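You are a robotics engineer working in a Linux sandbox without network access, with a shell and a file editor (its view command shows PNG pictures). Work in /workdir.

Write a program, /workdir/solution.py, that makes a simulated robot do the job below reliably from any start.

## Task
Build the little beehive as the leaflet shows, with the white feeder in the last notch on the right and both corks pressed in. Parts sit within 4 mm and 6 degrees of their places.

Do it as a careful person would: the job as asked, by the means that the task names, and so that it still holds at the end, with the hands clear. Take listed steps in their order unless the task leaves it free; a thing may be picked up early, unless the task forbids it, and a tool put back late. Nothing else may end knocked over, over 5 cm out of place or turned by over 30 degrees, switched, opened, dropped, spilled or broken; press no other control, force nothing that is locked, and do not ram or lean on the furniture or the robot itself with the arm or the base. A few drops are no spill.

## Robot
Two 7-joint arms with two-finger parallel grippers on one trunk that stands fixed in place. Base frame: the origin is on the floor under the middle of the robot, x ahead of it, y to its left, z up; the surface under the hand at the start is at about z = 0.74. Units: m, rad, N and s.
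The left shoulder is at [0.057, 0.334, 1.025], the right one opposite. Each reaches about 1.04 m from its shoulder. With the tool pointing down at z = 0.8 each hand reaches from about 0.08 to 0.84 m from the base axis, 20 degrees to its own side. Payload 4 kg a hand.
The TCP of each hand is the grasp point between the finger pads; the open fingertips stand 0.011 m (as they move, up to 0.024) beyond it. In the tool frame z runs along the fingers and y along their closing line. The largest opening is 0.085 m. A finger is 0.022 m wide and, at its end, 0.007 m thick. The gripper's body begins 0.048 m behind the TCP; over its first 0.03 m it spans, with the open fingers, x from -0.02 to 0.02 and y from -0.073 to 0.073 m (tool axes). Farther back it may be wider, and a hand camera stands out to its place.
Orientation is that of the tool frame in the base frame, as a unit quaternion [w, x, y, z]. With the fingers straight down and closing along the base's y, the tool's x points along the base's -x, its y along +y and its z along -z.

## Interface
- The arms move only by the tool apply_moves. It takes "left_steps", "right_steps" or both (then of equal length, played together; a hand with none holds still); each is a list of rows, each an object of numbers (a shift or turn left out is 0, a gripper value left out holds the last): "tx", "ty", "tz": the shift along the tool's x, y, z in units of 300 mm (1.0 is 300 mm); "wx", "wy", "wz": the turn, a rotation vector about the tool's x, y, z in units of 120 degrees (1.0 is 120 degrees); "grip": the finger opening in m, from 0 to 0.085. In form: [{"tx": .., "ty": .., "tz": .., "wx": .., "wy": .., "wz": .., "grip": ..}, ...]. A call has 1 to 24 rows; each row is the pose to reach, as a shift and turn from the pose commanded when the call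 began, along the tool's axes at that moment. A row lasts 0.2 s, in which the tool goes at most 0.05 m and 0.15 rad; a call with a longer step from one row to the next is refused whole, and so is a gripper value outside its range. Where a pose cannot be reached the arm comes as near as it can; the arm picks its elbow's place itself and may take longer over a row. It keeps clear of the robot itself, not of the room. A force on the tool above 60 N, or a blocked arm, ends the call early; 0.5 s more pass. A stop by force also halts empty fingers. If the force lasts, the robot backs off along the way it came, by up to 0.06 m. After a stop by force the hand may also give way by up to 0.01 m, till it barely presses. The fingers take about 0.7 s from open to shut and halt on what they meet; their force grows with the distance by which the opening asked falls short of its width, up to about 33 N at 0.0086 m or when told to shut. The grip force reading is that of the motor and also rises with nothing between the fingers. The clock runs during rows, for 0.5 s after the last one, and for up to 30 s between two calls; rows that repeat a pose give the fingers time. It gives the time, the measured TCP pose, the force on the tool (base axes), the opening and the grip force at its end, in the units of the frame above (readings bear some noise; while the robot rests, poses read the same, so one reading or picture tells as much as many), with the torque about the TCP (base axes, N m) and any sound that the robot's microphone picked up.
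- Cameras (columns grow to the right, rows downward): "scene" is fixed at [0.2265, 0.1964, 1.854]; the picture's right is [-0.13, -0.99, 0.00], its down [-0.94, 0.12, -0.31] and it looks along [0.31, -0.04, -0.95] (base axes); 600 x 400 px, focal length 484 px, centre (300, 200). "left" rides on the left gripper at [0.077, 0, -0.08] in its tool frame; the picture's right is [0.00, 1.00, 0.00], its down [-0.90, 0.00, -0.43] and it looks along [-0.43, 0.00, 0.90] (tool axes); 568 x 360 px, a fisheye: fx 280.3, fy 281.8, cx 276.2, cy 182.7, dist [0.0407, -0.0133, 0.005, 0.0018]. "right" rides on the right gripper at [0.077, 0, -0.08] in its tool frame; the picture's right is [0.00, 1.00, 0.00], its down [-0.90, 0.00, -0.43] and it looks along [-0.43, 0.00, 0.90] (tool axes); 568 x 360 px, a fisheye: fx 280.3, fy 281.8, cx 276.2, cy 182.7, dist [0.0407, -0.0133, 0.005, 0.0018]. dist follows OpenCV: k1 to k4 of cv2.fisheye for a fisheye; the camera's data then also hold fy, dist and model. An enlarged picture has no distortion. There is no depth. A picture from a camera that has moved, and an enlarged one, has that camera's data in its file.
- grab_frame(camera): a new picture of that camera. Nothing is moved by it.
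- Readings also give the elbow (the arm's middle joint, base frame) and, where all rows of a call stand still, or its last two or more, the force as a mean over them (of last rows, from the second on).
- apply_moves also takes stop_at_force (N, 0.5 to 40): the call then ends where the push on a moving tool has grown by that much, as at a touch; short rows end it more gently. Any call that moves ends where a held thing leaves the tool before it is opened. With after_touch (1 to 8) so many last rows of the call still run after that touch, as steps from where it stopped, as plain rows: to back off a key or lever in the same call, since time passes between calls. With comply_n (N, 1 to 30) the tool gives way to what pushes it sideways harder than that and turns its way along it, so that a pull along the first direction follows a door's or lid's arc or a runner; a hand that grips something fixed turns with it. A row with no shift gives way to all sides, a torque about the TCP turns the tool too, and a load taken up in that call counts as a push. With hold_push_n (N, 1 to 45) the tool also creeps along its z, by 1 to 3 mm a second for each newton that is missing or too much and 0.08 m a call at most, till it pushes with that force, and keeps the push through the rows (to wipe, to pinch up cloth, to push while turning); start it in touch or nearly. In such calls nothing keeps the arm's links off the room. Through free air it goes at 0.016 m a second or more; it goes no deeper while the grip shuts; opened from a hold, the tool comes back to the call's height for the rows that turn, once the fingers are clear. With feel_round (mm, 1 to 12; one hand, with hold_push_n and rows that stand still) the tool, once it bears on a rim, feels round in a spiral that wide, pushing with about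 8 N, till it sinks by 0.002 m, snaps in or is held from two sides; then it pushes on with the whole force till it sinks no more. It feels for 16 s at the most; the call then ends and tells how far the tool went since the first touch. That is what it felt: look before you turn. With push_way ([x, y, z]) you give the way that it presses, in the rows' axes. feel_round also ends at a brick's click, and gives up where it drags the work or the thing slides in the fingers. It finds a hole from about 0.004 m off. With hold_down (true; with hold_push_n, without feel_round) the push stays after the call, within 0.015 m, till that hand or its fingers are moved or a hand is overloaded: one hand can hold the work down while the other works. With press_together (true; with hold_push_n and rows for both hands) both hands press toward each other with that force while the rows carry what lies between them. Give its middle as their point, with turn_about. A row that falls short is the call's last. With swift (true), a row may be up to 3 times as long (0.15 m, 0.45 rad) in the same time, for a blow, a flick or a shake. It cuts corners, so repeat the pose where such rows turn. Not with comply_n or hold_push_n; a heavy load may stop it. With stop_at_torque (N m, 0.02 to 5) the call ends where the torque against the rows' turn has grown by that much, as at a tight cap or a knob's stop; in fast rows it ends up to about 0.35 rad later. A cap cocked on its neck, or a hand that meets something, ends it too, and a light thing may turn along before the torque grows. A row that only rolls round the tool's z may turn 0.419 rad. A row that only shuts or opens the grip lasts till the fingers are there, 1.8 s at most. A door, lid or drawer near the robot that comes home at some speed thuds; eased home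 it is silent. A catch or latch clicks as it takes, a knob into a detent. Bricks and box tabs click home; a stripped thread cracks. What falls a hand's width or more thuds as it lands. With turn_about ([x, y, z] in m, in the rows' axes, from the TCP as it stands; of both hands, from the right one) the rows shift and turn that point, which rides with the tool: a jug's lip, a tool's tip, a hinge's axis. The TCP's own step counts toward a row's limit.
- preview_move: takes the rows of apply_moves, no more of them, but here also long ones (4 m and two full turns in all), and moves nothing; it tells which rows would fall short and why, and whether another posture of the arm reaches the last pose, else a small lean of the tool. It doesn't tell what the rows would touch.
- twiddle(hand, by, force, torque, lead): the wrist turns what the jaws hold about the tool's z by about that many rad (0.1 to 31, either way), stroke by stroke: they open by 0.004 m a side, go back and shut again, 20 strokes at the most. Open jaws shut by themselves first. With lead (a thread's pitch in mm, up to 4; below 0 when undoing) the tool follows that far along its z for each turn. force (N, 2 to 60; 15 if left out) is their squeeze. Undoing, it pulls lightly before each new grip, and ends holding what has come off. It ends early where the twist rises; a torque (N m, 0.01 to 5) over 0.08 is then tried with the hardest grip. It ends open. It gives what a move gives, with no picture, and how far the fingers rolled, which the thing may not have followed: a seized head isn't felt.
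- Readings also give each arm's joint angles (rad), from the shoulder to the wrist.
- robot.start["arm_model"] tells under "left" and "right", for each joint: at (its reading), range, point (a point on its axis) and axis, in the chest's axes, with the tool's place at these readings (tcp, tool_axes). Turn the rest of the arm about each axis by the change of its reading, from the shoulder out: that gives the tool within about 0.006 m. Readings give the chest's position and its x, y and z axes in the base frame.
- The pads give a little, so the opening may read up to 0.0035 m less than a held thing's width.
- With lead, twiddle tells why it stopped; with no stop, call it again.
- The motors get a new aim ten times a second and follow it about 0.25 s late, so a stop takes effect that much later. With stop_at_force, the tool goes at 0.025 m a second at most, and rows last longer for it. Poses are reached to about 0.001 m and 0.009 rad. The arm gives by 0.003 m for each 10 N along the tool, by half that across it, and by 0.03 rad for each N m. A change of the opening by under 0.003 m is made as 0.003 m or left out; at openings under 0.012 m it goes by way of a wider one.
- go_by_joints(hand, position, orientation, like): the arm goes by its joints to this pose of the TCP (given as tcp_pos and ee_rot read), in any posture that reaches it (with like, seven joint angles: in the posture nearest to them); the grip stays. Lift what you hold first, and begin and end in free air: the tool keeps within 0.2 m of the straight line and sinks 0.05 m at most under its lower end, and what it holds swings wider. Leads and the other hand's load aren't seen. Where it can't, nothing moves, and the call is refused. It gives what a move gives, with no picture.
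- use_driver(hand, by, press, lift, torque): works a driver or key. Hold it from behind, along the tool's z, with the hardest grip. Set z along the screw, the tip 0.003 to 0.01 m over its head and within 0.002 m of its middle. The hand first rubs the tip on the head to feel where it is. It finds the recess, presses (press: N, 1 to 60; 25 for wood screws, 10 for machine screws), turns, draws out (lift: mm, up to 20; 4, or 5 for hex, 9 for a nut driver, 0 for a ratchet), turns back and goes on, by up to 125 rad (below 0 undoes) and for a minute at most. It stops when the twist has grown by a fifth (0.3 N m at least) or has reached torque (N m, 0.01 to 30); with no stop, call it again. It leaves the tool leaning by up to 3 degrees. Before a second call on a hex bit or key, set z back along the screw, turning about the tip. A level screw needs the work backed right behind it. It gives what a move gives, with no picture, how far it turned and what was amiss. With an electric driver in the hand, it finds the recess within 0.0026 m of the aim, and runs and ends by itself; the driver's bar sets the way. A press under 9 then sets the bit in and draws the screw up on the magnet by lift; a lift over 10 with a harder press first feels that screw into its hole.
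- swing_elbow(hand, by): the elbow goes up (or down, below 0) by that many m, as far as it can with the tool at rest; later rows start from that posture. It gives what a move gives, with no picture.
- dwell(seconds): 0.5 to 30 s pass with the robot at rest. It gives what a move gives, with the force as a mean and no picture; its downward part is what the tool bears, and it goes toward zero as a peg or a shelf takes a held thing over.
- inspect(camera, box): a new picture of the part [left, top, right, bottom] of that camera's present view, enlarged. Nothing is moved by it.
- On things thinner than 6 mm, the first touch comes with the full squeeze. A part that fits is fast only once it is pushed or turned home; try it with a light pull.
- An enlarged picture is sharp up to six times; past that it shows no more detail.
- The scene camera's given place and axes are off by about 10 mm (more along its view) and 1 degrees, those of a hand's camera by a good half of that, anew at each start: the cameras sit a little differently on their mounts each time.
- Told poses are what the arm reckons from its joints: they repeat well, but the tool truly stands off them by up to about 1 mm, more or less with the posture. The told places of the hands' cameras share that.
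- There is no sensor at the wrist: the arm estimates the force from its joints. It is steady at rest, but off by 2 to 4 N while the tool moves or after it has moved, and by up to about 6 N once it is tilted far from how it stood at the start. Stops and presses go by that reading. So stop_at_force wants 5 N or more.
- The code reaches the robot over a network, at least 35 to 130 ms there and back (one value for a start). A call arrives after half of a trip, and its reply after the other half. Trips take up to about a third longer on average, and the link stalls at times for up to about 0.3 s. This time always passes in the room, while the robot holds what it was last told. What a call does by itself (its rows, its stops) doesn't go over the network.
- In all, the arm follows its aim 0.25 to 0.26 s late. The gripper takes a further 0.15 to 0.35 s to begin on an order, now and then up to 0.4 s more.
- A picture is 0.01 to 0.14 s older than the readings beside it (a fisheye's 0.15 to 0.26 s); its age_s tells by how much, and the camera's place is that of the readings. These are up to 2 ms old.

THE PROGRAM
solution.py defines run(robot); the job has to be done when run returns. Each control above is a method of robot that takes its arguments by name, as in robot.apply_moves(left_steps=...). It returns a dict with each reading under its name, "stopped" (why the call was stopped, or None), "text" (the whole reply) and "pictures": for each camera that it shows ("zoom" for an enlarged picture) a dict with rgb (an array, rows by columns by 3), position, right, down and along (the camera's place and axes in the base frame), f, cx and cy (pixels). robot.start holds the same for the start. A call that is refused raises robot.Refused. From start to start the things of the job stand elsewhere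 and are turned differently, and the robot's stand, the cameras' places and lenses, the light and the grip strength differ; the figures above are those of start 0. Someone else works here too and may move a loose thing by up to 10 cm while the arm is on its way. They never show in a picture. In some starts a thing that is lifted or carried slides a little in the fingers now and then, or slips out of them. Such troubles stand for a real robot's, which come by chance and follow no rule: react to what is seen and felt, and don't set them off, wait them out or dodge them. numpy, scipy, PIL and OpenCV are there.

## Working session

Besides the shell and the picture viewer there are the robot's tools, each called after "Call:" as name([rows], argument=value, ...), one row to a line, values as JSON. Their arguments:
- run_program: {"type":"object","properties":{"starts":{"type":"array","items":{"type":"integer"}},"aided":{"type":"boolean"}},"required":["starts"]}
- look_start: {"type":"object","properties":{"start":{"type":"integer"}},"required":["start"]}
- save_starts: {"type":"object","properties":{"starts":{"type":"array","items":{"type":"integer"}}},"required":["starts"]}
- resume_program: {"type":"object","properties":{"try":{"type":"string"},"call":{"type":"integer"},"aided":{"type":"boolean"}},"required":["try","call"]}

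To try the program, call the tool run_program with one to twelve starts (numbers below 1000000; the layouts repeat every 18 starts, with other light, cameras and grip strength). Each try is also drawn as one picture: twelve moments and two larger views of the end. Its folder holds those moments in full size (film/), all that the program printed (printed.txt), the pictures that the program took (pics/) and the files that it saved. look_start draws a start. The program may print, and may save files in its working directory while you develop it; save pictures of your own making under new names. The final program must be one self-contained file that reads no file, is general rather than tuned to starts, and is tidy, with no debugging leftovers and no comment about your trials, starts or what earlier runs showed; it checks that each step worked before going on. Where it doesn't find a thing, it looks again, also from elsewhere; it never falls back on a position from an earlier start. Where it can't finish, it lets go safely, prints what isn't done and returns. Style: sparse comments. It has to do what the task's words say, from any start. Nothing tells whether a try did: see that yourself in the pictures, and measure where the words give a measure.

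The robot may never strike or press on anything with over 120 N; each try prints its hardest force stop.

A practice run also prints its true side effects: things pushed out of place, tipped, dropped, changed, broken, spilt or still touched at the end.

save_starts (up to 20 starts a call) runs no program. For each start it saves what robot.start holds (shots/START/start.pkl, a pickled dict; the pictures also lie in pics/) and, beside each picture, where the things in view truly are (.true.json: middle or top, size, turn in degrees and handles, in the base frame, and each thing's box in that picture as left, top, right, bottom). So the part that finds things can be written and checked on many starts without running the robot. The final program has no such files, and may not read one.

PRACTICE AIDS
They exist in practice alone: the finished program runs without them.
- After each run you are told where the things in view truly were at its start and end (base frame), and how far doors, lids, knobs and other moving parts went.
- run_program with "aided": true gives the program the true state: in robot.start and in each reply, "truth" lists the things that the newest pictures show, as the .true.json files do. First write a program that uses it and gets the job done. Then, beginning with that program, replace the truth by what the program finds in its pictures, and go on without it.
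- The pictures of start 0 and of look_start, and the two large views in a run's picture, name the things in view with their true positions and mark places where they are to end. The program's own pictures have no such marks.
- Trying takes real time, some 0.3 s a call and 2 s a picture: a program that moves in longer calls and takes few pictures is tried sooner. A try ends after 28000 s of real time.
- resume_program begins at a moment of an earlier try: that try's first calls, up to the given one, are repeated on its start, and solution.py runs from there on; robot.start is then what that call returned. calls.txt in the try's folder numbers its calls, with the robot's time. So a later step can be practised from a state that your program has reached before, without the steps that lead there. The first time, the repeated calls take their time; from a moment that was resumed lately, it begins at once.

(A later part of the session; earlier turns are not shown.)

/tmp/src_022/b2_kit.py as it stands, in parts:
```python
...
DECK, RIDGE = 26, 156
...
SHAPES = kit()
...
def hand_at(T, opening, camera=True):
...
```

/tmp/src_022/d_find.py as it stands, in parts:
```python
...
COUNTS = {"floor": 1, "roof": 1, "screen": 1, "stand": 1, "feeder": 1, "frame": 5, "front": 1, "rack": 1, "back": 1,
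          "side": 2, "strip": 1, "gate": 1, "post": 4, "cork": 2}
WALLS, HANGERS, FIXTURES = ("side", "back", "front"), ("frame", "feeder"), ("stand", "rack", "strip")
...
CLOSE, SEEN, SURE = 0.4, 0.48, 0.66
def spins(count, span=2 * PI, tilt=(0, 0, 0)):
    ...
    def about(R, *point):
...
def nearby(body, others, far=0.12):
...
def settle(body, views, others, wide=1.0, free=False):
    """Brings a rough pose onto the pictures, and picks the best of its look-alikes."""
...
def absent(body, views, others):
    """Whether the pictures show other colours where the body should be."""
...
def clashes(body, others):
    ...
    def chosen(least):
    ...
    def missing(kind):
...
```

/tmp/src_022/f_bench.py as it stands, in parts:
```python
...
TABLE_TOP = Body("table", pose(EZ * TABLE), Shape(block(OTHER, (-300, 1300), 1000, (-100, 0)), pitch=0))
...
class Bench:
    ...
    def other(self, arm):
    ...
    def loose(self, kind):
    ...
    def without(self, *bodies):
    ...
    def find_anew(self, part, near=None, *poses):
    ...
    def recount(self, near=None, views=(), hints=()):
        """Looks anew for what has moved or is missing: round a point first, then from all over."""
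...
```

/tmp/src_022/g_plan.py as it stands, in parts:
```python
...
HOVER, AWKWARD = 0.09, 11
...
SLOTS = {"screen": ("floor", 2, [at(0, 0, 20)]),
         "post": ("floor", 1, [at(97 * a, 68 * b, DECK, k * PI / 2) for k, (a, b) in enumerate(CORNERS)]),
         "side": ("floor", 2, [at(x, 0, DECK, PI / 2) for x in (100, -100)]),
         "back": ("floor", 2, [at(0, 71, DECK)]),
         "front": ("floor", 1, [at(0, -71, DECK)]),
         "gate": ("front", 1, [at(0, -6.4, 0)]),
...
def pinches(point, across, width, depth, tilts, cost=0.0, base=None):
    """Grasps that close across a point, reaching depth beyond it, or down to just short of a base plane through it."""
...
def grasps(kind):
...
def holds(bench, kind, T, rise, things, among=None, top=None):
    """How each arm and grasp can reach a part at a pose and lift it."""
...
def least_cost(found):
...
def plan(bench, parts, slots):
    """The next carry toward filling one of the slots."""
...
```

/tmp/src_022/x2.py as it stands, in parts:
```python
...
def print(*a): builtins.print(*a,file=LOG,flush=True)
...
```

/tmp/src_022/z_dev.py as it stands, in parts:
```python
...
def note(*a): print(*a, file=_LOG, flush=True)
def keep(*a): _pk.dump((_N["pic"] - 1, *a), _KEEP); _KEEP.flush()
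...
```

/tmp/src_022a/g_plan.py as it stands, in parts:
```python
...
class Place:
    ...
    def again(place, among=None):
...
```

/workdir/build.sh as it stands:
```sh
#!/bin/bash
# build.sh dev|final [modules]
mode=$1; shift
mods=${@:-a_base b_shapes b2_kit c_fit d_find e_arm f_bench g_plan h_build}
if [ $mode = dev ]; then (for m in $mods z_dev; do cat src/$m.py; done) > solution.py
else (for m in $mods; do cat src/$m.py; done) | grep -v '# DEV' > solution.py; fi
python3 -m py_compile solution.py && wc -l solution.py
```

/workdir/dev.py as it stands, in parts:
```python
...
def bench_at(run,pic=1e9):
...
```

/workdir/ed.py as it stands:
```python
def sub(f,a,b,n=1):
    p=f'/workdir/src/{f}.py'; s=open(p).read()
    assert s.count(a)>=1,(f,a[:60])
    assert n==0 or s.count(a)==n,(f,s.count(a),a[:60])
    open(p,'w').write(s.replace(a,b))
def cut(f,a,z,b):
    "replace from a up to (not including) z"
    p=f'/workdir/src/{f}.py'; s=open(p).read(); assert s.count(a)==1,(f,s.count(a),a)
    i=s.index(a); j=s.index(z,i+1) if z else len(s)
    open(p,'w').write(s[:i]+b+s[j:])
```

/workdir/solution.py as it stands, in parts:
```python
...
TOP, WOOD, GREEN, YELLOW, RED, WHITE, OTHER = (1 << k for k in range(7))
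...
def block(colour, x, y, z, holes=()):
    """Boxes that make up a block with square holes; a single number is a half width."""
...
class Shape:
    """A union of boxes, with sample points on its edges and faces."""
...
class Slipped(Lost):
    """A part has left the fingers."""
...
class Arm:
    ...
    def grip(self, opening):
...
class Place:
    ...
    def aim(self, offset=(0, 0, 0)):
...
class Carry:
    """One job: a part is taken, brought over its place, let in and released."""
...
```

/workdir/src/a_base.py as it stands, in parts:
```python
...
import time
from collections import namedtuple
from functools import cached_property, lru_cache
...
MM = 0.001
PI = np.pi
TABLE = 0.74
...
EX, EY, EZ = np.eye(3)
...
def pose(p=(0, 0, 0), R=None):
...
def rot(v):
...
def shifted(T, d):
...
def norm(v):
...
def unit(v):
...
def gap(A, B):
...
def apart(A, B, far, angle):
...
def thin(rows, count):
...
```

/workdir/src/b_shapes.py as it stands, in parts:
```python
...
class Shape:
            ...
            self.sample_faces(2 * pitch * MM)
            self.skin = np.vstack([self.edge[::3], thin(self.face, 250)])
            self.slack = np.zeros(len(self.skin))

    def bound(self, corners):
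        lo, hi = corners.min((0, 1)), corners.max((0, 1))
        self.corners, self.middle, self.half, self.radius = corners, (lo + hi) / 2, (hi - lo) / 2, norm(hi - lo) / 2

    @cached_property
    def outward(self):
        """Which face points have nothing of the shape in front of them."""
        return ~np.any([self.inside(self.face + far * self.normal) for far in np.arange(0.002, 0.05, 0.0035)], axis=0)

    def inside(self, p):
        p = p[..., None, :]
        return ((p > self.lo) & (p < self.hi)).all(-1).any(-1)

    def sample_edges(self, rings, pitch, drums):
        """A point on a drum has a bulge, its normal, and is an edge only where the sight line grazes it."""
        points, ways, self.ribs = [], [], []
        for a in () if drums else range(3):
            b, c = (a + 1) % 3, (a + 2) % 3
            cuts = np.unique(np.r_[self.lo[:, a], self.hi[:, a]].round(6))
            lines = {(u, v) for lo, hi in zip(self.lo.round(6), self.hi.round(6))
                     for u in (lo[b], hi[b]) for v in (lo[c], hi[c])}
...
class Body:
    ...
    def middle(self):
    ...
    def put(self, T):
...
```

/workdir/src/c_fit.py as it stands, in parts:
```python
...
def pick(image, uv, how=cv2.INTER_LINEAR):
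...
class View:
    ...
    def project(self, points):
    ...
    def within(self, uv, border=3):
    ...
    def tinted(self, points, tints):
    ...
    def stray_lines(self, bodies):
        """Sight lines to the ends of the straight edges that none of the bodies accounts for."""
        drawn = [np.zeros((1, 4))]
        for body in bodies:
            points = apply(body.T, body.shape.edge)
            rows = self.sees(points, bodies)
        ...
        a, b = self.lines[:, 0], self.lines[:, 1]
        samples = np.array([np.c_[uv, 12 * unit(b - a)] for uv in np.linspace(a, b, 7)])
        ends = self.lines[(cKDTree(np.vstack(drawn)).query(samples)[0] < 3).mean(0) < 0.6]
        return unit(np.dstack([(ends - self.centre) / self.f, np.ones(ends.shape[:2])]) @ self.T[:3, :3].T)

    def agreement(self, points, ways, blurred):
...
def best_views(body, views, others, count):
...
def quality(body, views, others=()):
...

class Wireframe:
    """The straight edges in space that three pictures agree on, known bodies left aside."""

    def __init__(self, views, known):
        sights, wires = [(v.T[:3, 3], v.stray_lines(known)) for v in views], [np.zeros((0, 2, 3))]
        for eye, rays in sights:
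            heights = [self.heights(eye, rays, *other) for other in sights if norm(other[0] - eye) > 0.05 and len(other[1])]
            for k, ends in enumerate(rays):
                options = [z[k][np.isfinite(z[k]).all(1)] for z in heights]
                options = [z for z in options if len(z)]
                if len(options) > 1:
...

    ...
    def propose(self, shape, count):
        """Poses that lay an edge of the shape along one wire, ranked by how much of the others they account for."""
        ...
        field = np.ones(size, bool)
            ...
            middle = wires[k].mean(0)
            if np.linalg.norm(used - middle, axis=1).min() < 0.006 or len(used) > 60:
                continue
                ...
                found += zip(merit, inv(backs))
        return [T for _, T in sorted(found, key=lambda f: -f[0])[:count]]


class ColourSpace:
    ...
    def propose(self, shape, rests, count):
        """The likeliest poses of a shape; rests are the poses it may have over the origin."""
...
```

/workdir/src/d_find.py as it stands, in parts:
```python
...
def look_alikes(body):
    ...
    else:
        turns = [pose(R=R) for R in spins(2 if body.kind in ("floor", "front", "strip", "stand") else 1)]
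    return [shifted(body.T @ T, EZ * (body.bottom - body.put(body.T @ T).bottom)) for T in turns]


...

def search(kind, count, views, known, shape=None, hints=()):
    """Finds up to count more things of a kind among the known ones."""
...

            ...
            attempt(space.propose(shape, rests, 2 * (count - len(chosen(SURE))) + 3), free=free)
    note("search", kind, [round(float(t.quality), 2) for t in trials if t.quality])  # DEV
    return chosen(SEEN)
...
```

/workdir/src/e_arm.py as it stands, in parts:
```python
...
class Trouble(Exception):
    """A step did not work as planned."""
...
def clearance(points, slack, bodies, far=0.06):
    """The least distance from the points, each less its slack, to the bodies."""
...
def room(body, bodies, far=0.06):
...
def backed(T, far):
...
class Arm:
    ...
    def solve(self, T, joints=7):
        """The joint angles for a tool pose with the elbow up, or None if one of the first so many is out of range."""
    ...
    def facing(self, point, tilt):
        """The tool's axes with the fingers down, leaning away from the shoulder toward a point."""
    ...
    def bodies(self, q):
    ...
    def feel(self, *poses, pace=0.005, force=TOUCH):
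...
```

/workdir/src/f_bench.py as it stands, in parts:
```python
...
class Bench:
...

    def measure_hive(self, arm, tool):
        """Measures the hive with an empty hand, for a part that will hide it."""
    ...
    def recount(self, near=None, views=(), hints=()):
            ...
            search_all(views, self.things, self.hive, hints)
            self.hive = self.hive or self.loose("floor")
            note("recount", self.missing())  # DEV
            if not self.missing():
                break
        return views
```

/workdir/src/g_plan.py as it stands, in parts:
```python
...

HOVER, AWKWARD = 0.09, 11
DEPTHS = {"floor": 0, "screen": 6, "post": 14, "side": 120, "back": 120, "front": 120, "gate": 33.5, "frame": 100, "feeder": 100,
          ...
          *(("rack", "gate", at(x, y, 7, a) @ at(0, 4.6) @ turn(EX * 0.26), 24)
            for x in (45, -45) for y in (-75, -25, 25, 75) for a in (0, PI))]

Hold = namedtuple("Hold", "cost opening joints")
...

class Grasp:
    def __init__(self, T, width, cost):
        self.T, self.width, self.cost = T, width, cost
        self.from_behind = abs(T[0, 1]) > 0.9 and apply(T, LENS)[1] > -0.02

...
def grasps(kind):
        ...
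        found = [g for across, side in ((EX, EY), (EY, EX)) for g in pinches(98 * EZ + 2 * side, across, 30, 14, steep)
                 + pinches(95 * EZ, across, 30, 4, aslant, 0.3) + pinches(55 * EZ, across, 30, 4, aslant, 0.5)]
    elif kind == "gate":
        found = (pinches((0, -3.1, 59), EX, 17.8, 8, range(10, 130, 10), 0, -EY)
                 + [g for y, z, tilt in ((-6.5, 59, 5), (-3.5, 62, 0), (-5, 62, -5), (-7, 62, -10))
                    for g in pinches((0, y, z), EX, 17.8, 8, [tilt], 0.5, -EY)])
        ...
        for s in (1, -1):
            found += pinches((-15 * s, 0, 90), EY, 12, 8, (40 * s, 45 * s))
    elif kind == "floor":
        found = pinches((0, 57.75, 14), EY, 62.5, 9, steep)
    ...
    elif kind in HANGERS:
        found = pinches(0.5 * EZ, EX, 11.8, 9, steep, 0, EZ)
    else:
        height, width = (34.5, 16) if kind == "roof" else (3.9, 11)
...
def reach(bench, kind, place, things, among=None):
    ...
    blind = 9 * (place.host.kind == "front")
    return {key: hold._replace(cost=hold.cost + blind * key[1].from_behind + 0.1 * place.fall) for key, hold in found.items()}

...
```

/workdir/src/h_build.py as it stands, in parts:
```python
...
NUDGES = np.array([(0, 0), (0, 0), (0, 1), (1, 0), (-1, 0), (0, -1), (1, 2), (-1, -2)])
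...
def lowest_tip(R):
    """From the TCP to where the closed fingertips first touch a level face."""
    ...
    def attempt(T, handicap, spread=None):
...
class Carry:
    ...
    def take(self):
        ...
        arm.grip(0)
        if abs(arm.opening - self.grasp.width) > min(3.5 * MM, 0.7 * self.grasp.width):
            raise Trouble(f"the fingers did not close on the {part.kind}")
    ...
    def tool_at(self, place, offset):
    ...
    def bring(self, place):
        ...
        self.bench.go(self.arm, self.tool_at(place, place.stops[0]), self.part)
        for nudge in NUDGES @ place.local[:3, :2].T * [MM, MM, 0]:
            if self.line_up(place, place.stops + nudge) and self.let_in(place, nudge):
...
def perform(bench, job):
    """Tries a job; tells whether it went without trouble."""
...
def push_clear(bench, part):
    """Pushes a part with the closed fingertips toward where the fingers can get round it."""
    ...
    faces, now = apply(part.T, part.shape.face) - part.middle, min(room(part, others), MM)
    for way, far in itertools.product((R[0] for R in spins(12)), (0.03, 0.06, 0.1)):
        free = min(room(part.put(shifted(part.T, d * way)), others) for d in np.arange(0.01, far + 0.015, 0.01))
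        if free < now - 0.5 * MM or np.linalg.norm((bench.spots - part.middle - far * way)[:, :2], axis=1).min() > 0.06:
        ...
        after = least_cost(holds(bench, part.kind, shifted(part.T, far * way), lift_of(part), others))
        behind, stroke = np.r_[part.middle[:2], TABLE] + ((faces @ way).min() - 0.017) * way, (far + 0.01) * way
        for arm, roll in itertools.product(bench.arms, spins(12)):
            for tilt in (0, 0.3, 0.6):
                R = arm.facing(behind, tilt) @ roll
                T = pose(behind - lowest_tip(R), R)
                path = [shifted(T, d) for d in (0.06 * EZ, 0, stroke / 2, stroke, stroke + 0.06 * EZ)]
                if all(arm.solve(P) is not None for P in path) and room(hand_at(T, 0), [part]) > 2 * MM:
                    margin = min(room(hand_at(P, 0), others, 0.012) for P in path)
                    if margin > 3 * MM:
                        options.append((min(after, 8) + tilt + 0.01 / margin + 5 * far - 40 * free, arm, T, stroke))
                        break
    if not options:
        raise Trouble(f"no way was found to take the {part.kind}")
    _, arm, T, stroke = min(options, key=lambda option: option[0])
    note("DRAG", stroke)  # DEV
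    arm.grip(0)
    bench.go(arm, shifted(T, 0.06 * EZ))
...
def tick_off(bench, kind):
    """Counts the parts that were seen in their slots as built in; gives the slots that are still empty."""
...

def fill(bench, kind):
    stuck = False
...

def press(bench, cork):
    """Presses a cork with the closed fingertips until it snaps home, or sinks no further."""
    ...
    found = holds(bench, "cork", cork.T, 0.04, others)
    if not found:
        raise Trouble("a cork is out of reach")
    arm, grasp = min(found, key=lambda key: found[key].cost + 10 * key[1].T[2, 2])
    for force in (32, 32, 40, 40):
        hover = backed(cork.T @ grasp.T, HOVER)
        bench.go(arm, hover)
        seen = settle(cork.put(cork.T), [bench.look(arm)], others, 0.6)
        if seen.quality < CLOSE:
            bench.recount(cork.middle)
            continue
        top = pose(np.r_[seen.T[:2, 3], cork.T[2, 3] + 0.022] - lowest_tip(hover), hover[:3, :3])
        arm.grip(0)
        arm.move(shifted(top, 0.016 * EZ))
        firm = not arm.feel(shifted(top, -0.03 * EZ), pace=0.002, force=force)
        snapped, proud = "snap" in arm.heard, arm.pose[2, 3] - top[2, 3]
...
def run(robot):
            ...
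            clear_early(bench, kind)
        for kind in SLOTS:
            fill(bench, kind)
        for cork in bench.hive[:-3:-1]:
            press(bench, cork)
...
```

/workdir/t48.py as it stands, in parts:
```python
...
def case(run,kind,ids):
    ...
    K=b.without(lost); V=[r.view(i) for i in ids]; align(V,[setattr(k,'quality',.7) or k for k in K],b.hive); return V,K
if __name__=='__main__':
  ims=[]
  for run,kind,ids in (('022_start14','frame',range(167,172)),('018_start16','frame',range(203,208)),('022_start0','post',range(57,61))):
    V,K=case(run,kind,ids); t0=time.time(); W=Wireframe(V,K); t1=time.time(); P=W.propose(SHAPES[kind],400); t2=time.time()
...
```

View /workdir/v/m.png

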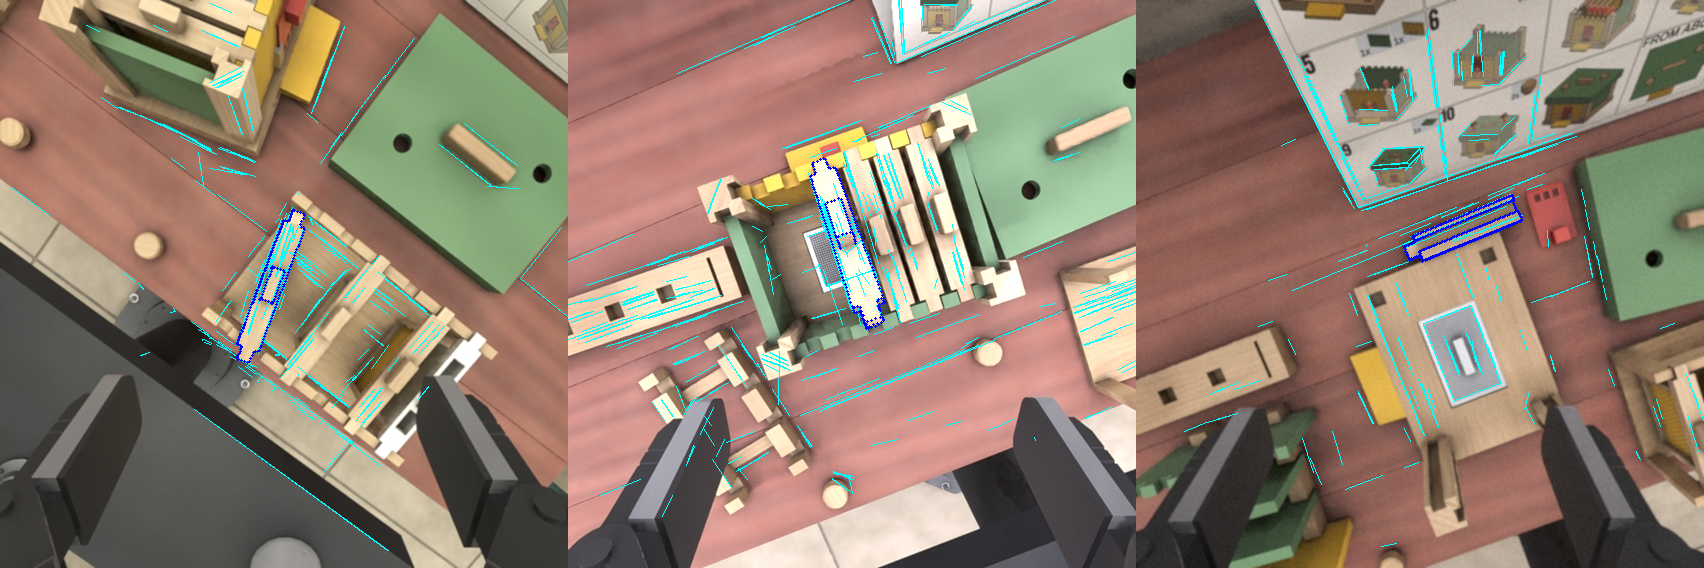

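```bash
cd /workdir; cat > e7.py <<'EOF'
from ed import *
cut('c_fit','    @cached_property\n    def lines','        drawn = [np','''    @cached_property
    def lines(self):
        found = [cv2.createLineSegmentDetector().detect(np.ascontiguousarray(self.rgb[..., c]))[0] for c in (0, 1)]
        ends = np.concatenate([[[[0, 0, 20, 0]]], *(f for f in found if f is not None)]).reshape(-1, 2, 2)
        return ends[np.linalg.norm(ends[:, 1] - ends[:, 0], axis=1) > 12]

    def stray_lines(self, bodies, tints):
        """Sight lines to the ends of the straight edges that border on these colours and belong to none of the bodies."""
''')
cut('c_fit','        samples = np.array([np.c_[uv, 12','        return unit(np.dstack','''        along, way = np.linspace(a, b, 9)[1:-1], unit(b - a)
        sides = [along + s * way[:, ::-1] * [-1, 1] for s in (3, -3)]
        stray = (cKDTree(np.vstack(drawn)).query(np.dstack([along, 0 * along + 12 * way]))[0] < 3).mean(0) < 0.6
        stray &= np.linalg.norm((pick(self.smooth, sides[0]) - pick(self.smooth, sides[1])).mean(0), axis=1) > 18
        stray &= np.any([(pick(self.labels, uv, cv2.INTER_NEAREST) & tints > 0).mean(0) > 0.5 for uv in sides], axis=0)
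        ends = self.lines[stray]
''')
cut('c_fit','class Wireframe:','            for k, ends in enumerate(rays)','''class Wireframe:
    """The straight edges in space that three pictures agree on, known bodies left aside."""

    def __init__(self, views, known, tints):
        self.views = views
        sights, wires = [(v.T[:3, 3], v.stray_lines(known, tints)) for v in views], [np.zeros((0, 2, 3))]
        for eye, rays in sights:
            heights = [self.heights(eye, rays, *other) for other in sights if 0.05 < norm(other[0] - eye) < 0.4]
''')
sub('c_fit','len(used) > 60','len(used) > 150')
sub('c_fit','''        return [T for _, T in sorted(found, key=lambda f: -f[0])[:count]]
''','''        if not found:
            return []
        merits, poses = (np.array(column) for column in zip(*found))
        return poses[np.argsort(-np.sqrt(merits) * self.likeness(shape, poses))[:count]]

    def likeness(self, shape, poses):
        """A quick score of many poses by edges and colours, in the three pictures that suit each best."""
        edges, faces = thin(np.arange(len(shape.edge)), 100), thin(np.flatnonzero(shape.outward), 40)
        turns, shifts = poses[:, :3, :3].transpose(0, 2, 1), poses[:, None, :3, 3]
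        points, ways, skin = shape.edge[edges] @ turns + shifts, shape.way[edges] @ turns, shape.face[faces] @ turns + shifts
        scores = [(np.maximum(v.agreement(points, ways, False), 0) * v.within(v.project(points))).mean(1)
                  * v.tinted(skin, np.bitwise_or.reduce(shape.tint)).mean(1) for v in self.views]
        return np.sort(scores, axis=0)[-3:].sum(0)
''')
sub('d_find','''    note("search", kind''','''    if len(chosen(SEEN + 0.08)) < count and kind not in ("floor", "cork", *FIXTURES):
        attempt(fallen(kind, views, known + chosen(SEEN + 0.08)), 0.6, True)
    note("search", kind''')
sub('d_find','''def search(kind''','''def fallen(kind, views, known):
    """The likeliest poses of a part that may have come to rest anyhow."""
    shape = SHAPES[kind]
    poses = Wireframe(views, known, np.bitwise_or.reduce(shape.tint)).propose(shape, 400)
    trials = list(itertools.islice((Body(kind, T) for T in poses if not clashes(Body(kind, T), known)), 50))
    for trial in trials:
        near = nearby(trial, known)
        trial.quality = quality(trial, best_views(trial, views, near, 3), near)
    best = []
    for trial in sorted(trials, key=lambda t: -t.quality):
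        if trial.quality > 0.25 and all(norm(trial.middle - other.middle) > 3 * MM for other in best):
            best.append(trial)
    return [trial.T for trial in best[:6]]


def search(kind''')
sub('d_find','''    else:
        turns = [pose(R=R) for R in spins(2 if''','''    elif body.kind == "side":
        turns = [about(flip if body.T[2, 2] < 0 else np.eye(3), 0, 0, 50)]
    elif body.kind in WALLS and body.T[2, 2] < 0.9:
        turns = [about(F @ R, 0, 0, 50) for F in (np.eye(3), flip) for R in spins(1 + (body.kind == "front"))]
    else:
        turns = [pose(R=R) for R in spins(2 if''')
sub('g_plan','''            for x in (45, -45) for y in (-75, -25, 25, 75) for a in (0, PI))]
''','''            for x in (45, -45) for y in (-75, -25, 25, 75) for a in (0, PI)),
          *((holder, kind, T @ pose(R=R), 24 if kind in WALLS else 90)
            for holder, kind, T in HOLDS if kind in WALLS + HANGERS for R in spins(2))]
''')
sub('g_plan','''            found += pinches((-15 * s, 0, 90), EY, 12, 8, (40 * s, 45 * s))
''','''            end = s * (SHAPES[kind].half[0] / MM - 18)
            found += (pinches((-15 * s, 0, 90), EY, 12, 8, (40 * s, 45 * s))
                      + pinches((end, 0, 78), EY, 12, 10, s * np.array([0, 20, 40, 55, 70]), 1.5))
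        for x in () if kind == "side" else (-28, 0, 28):
            found += [g for s in (1, -1) for g in pinches((x, 6 * s, 100), EX, 14.4, 5.5, (-35 * s, -45 * s), 2)]
''')
sub('g_plan','''        found = pinches(0.5 * EZ, EX, 11.8, 9, steep, 0, EZ)
''','''        found = (pinches(0.5 * EZ, EX, 11.8, 9, steep, 0, EZ) + pinches(0.5 * EZ, EX, 11.8, 9, (-60, -45, 45, 60), 1.5, EZ)
                 + pinches(0.5 * EZ, EY, 31.6, 7, (*steep, -60, -45, 45, 60), 2, EZ)
                 + [g for s in (1, -1) for g in pinches((0, 55 * s, -4.5), EX, 22, 8, s * np.array([-25, -45, -65]), 2.5)])
''')
sub('h_build','''(0.03, 0.06, 0.1)):
        free = min''','''(0.015, 0.03, 0.06, 0.1)):
        free = min''')
cut('h_build','''        behind, stroke = np.r_''','''    if not options:
        raise Trouble(f"no way was found''','''        behind, stroke = np.r_[part.middle[:2], TABLE] + ((faces @ way).min() - 0.017) * way, (far + 0.01) * way
        if clearance(behind[None], np.zeros(1), bench.hive[:1]) < 0.005:
            behind[2] += DECK * MM
        if behind[2] > part.middle[2] + faces[:, 2].max() - 2.5 * MM:
            continue
        for arm, roll in itertools.product(bench.arms, spins(12)):
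            for tilt in (0, 0.3, 0.6):
                R = arm.facing(behind, tilt) @ roll
                T = pose(behind - lowest_tip(R), R)
                path = [shifted(T, d + 0.006 * EZ) for d in (0.06 * EZ, 0, stroke / 2, stroke, stroke + 0.06 * EZ)]
                if all(arm.solve(P) is not None for P in path) and room(hand_at(T, 0), [part]) > 2 * MM:
                    margin = min(room(hand_at(P, 0), others, 0.012) for P in path)
                    if margin > 3 * MM:
                        options.append((min(after, 10) + tilt + 0.01 / margin + 5 * far - 40 * free, arm, T, stroke))
                        break
''')
EOF
python3 e7.py; ./build.sh dev; cat > t49.py <<'EOF'
exec(open('t48.py').read().split("if __name__")[0])
import collections
for k in ('side','back','front','frame','feeder','cork'): print(k,collections.Counter((round(g.width*1000,1),g.cost) for g in grasps(k)))
for run,kind,ids in (('022_start14','frame',range(167,172)),('018_start16','frame',range(203,208))):
    V,K=case(run,kind,ids); t0=time.time(); F=search(kind,1,V,K); print([(f.quality,f.middle*1000) for f in F],time.time()-t0)
r,b=bench_at('022_start0',1000); p=b.loose('post')[0]; print(p.middle,p.T[:3,2])
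class Stop(Exception): pass
def go(a,T): print(a.name,T); raise Stop
b.go=go; Arm.grip=lambda *a:0; t0=time.time()
try: push_clear(b,p)
except Exception as e: print(repr(e),time.time()-t0)
for d in (.01,.015,.02,.03): print(d,least_cost(holds(b,'post',shifted(p.T,d*EX),.034,b.without(p))))
EOF
timeout 500 python3 t49.py
```

```text
2236 solution.py
side Counter({(12.0, 1.5): 20, (12.0, 0): 18, (12.0, 0.5): 10, (12.0, 0.3): 6})
back Counter({(12.0, 1.5): 20, (12.0, 0): 18, (14.4, 2): 16, (12.0, 0.5): 10, (12.0, 0.3): 6})
front Counter({(12.0, 1.5): 20, (12.0, 0): 18, (14.4, 2): 16, (12.0, 0.5): 10, (12.0, 0.3): 6})
frame Counter({(31.6, 2): 18, (22.0, 2.5): 12, (11.8, 0): 10, (11.8, 1.5): 8})
feeder Counter({(31.6, 2): 18, (22.0, 2.5): 12, (11.8, 0): 10, (11.8, 1.5): 8})
cork Counter({(30.0, 0): 84, (30.0, 0.5): 32})
search frame [0.22, 0.45, 0.36, 0.41, 0.21, 0.76]
[(0.7625765858586467, array([346.16, -91.12, 801.94]))] 5.095604181289673
search frame [0.76]
[(0.7609726223517157, array([599.57, 120.32, 878.4 ]))] 5.525065660476685
[0.74 0.01 0.75] [ 0.02 -1.    0.01]
DRAG [ 0.   -0.03  0.  ]
left [[ 0.94  0.17  0.28  0.74]
 [ 0.21 -0.97 -0.1   0.1 ]
 [ 0.26  0.15 -0.96  0.83]
 [ 0.    0.    0.    1.  ]]
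Stop() 10.32957911491394
0.01 99
0.015 99
0.02 99
0.03 99
```

```bash
cd /workdir; cat > e8.py <<'EOF'
from ed import *
sub('g_plan','''        self.T, self.width, self.cost = T, width, cost
''','''        self.T, self.width, self.cost, self.rough = T, width, cost, cost >= ROUGH
''')
sub('g_plan','HOVER, AWKWARD = 0.09, 11','HOVER, ROUGH, AWKWARD = 0.09, 4, 11')
sub('g_plan','''class Grasp:
''','''class Grasp:
    """A tool pose in a part's frame; a rough grasp sits on edges and only serves to move the part over the table."""

''')
sub('g_plan','''aslant, 0.5)]
    elif kind == "gate":''','''aslant, 0.5)]
        for twist in np.radians((12, 25, 65, 78, 102, 115, 155, 168)):
            found += pinches(58 * EZ, rot(EZ * twist)[0], 40, 0, (-115, -90, -65, 65, 90, 115), ROUGH)
    elif kind == "gate":''')
sub('g_plan','''    return {key: hold._replace(cost=hold.cost + blind * key[1].from_behind + 0.1 * place.fall) for key, hold in found.items()}''',
'''    return {(arm, grasp): hold._replace(cost=hold.cost + blind * grasp.from_behind + 0.1 * place.fall)
            for (arm, grasp), hold in found.items() if place.host is TABLE_TOP or not grasp.rough}''')
sub('h_build','> min(3.5 * MM, 0.7 * self.grasp.width):','> (11 * MM if self.grasp.rough else min(3.5 * MM, 0.7 * self.grasp.width)):')
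sub('h_build','''        for nudge in NUDGES @''','''        if self.grasp.rough:
            self.arm.feel(self.tool_at(place, -0.005 * EZ), pace=0.002)
            return
        for nudge in NUDGES @''')
cut('h_build','def fill(','def press(','''def assemble(bench):
    """Fills the first empty slot in the leaflet's order, again and again."""
    tries, stuck = Counter(), False
    while True:
        kind, slots = next(((kind, slots) for kind in SLOTS for slots in [tick_off(bench, kind)] if slots), (None, None))
        if not slots:
            return
        tries[kind] += 1
        if tries[kind] > 10 + 4 * COUNTS[kind]:
            raise Trouble(f"too many tries with the {kind}")
        if not bench.loose(kind):
            bench.recount()
            if not bench.loose(kind):
                raise Trouble(f"a {kind} was not found")
            continue
        job = plan(bench, bench.loose(kind), slots[:1] if kind == "frame" else slots)
        if job:
            perform(bench, job)
        else:
            if stuck:
                push_clear(bench, bench.loose(kind)[0])
            bench.find_anew(bench.loose(kind)[0])
        stuck = not job


''')
sub('h_build','''        for kind in SLOTS:
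            fill(bench, kind)
''','''        assemble(bench)
''')
sub('a_base','import namedtuple','import Counter, namedtuple')
sub('f_bench','''    def measure_hive(''','''    def audit(self, views):
        """Strikes parts that have been knocked out of their places off the hive's list."""
        for part in self.hive[1:]:
            others = self.without(part)
            shown = best_views(part, views, others, 3)
            if len(shown) < 3 or quality(part, shown, others) > SEEN:
                continue
            seen = settle(part.put(part.T), views, others, 1.5, True)
            note("audit", part.kind, quality(part, shown, others), seen.quality, gap(seen.T, part.T))  # DEV
            if seen.quality > SURE and apart(seen.T, part.T, 0.0035, 0.07) and not clashes(seen, others):
                part.T = seen.T
                self.hive.remove(part)
            elif absent(part, shown, others):
                self.hive.remove(part)
                self.things.remove(part)

    def measure_hive(''')
sub('f_bench','''            self.hive = self.hive or self.loose("floor")
''','''            self.hive = self.hive or self.loose("floor")
            if not self.missing():
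                self.audit(views)
''')
sub('f_bench','''            note("recount", self.missing())  # DEV
''','''            note("recount", self.missing())  # DEV
            keep("scene", [(b.kind, b.T) for b in self.things])  # DEV
''')
EOF
python3 e8.py; ./build.sh dev; timeout 500 python3 t49.py | tail -11
```

```text
2265 solution.py
[0.74 0.01 0.75] [ 0.02 -1.    0.01]
DRAG [ 0.   -0.03  0.  ]
left [[ 0.94  0.17  0.28  0.74]
 [ 0.21 -0.97 -0.1   0.1 ]
 [ 0.26  0.15 -0.96  0.83]
 [ 0.    0.    0.    1.  ]]
Stop() 13.002723455429077
0.01 99
0.015 99
0.02 99
0.03 99
```

```bash
cd /workdir; python3 - <<'EOF'
from ed import *
sub('f_bench','elif absent(part, shown, others):','elif part.kind in ("post", "cork") and absent(part, shown, others):')
EOF
cat > t50.py <<'EOF'
exec(open('dev.py').read())
r,b=bench_at('022_start0',1000); p=b.loose('post')[0]
T=shifted(p.T,.02*EX); print(sum(g.rough for g in grasps('post')), p.bottom)
for g in grasps('post'):
    tool=T@g.T
    if tool[2,2]<-.75 and g.rough:
        for a in b.arms:
            way=[tool,backed(tool,HOVER),shifted(tool,.034*EZ)]; ok=[a.solve(w) is not None for w in way]
            if all(ok): print(a.name,tool[:3,2],{o.kind:round(d*1000,1) for o in [TABLE_TOP,b.clutter,*b.without(p)] for d in [room(hand_at(tool,.044),[o])] if d<.004})
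EOF
timeout 100 python3 t50.py
```

```text
96 0.7391915894178271
right [ 0.37  0.43 -0.83] {'table': -0.5, 'post': -12.7, 'floor': -3.3}
right [ 0.37  0.43 -0.83] {'table': -0.5, 'post': -13.6, 'floor': -3.3}
left [ 0.42  0.   -0.91] {'table': 3.0, 'post': -11.5, 'floor': -2.1}
right [ 0.42  0.   -0.91] {'table': 3.0, 'post': -11.5, 'floor': -2.1}
left [ 0.42  0.   -0.91] {'table': 3.0, 'post': -12.3, 'floor': -2.1}
right [ 0.42  0.   -0.91] {'table': 3.0, 'post': -12.3, 'floor': -2.1}
left [ 0.39 -0.42 -0.82] {'table': -0.5, 'post': -9.3, 'floor': -3.6}
left [ 0.39 -0.42 -0.82] {'table': -0.5, 'post': -9.3, 'floor': -3.6}
right [ 0.18  0.42 -0.89] {'clutter': -0.2, 'post': -10.8, 'floor': -0.6}
right [ 0.18  0.42 -0.89] {'clutter': -0.2, 'post': -10.8, 'floor': -0.6}
left [ 0.2  -0.   -0.98] {'post': -11.1, 'floor': -0.5}
right [ 0.2  -0.   -0.98] {'post': -11.1, 'floor': -0.5}
left [ 0.2  -0.   -0.98] {'post': -11.1, 'floor': -0.5}
right [ 0.2  -0.   -0.98] {'post': -11.1, 'floor': -0.5}
left [ 0.19 -0.42 -0.89] {'clutter': 0.0, 'post': -7.6, 'floor': -0.7}
left [ 0.19 -0.42 -0.89] {'clutter': 0.0, 'post': -8.4, 'floor': -0.7}
```

```bash
cd /workdir; cat > src/z_drop.py <<'EOF'
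_P = {"screen": .5, "post": .2, "side": .4, "back": .12, "front": .12, "gate": .3, "frame": .35, "feeder": .5, "roof": .4, "cork": .5, "floor": 0}
_D = {"u": None, "rng": None, "last": False}
_bring, _swing, _assemble = Carry.bring, Arm.swing, assemble
def _bring2(c, place):
    rng = _D["rng"] = _D["rng"] or np.random.default_rng(int(c.bench.hive[0].T[0, 3] * 1e7))
    _D["u"] = rng.random() if rng.random() < _P[c.part.kind] and not _D["last"] else None
    try: _bring(c, place)
    finally: _D["u"] = None
    if place.host in c.bench.hive: _D["last"] = False
def _swing2(a, goal):
    if _D["u"] is None: return _swing(a, goal)
    _swing(a, a.joints + _D["u"] * (goal - a.joints)); _D["last"] = True
    note("TROUBLE DROP", round(_D["u"], 2)); a.grip(0.06); raise Slipped("dropped")
def assemble(bench):
    while True:
        try: return _assemble(bench)
        except Trouble as t:
            kind, slots = next((k, s) for k in SLOTS for s in [tick_off(bench, k)] if s)
            note("TROUBLE GIVEUP", kind, t)
            if kind in ("post", "back", "front", "roof", "cork"): raise
            for b in sorted(bench.loose(kind), key=lambda b: b.T[2, 2])[:len(bench.loose(kind)) >= len(slots)]: b.kind = "junk"
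            ghost = Body(kind, slots[0][0].aim(), Shape(block(OTHER, 2, 2, 2))); bench.things.append(ghost); bench.hive.append(ghost)
Carry.bring, Arm.swing = _bring2, _swing2
EOF
./build.sh dev; (timeout 560 python3 t15.py 4 15 2>&1 | grep -v 'not pressed home' | cut -c1-200 &  timeout 560 python3 t15.py 16 1 2>&1 | grep -v 'not pressed home' | cut -c1-200; wait); cat src/z_drop.py >> solution.py
```

```text
2265 solution.py
SHORT left [0.555 0.304 0.959] [ 0.041  1.028  0.004  0.639 -0.022  2.042 -1.533]
4 908 83 {}
SHORT left [0.502 0.217 1.021] [ 0.202  0.864 -0.009  0.783 -0.067  2.042 -0.126]
15 928 105 {}
16 856 99 {'DRAG [-0.    0.11  0.  ]': 1}
1 897 112 {}
```

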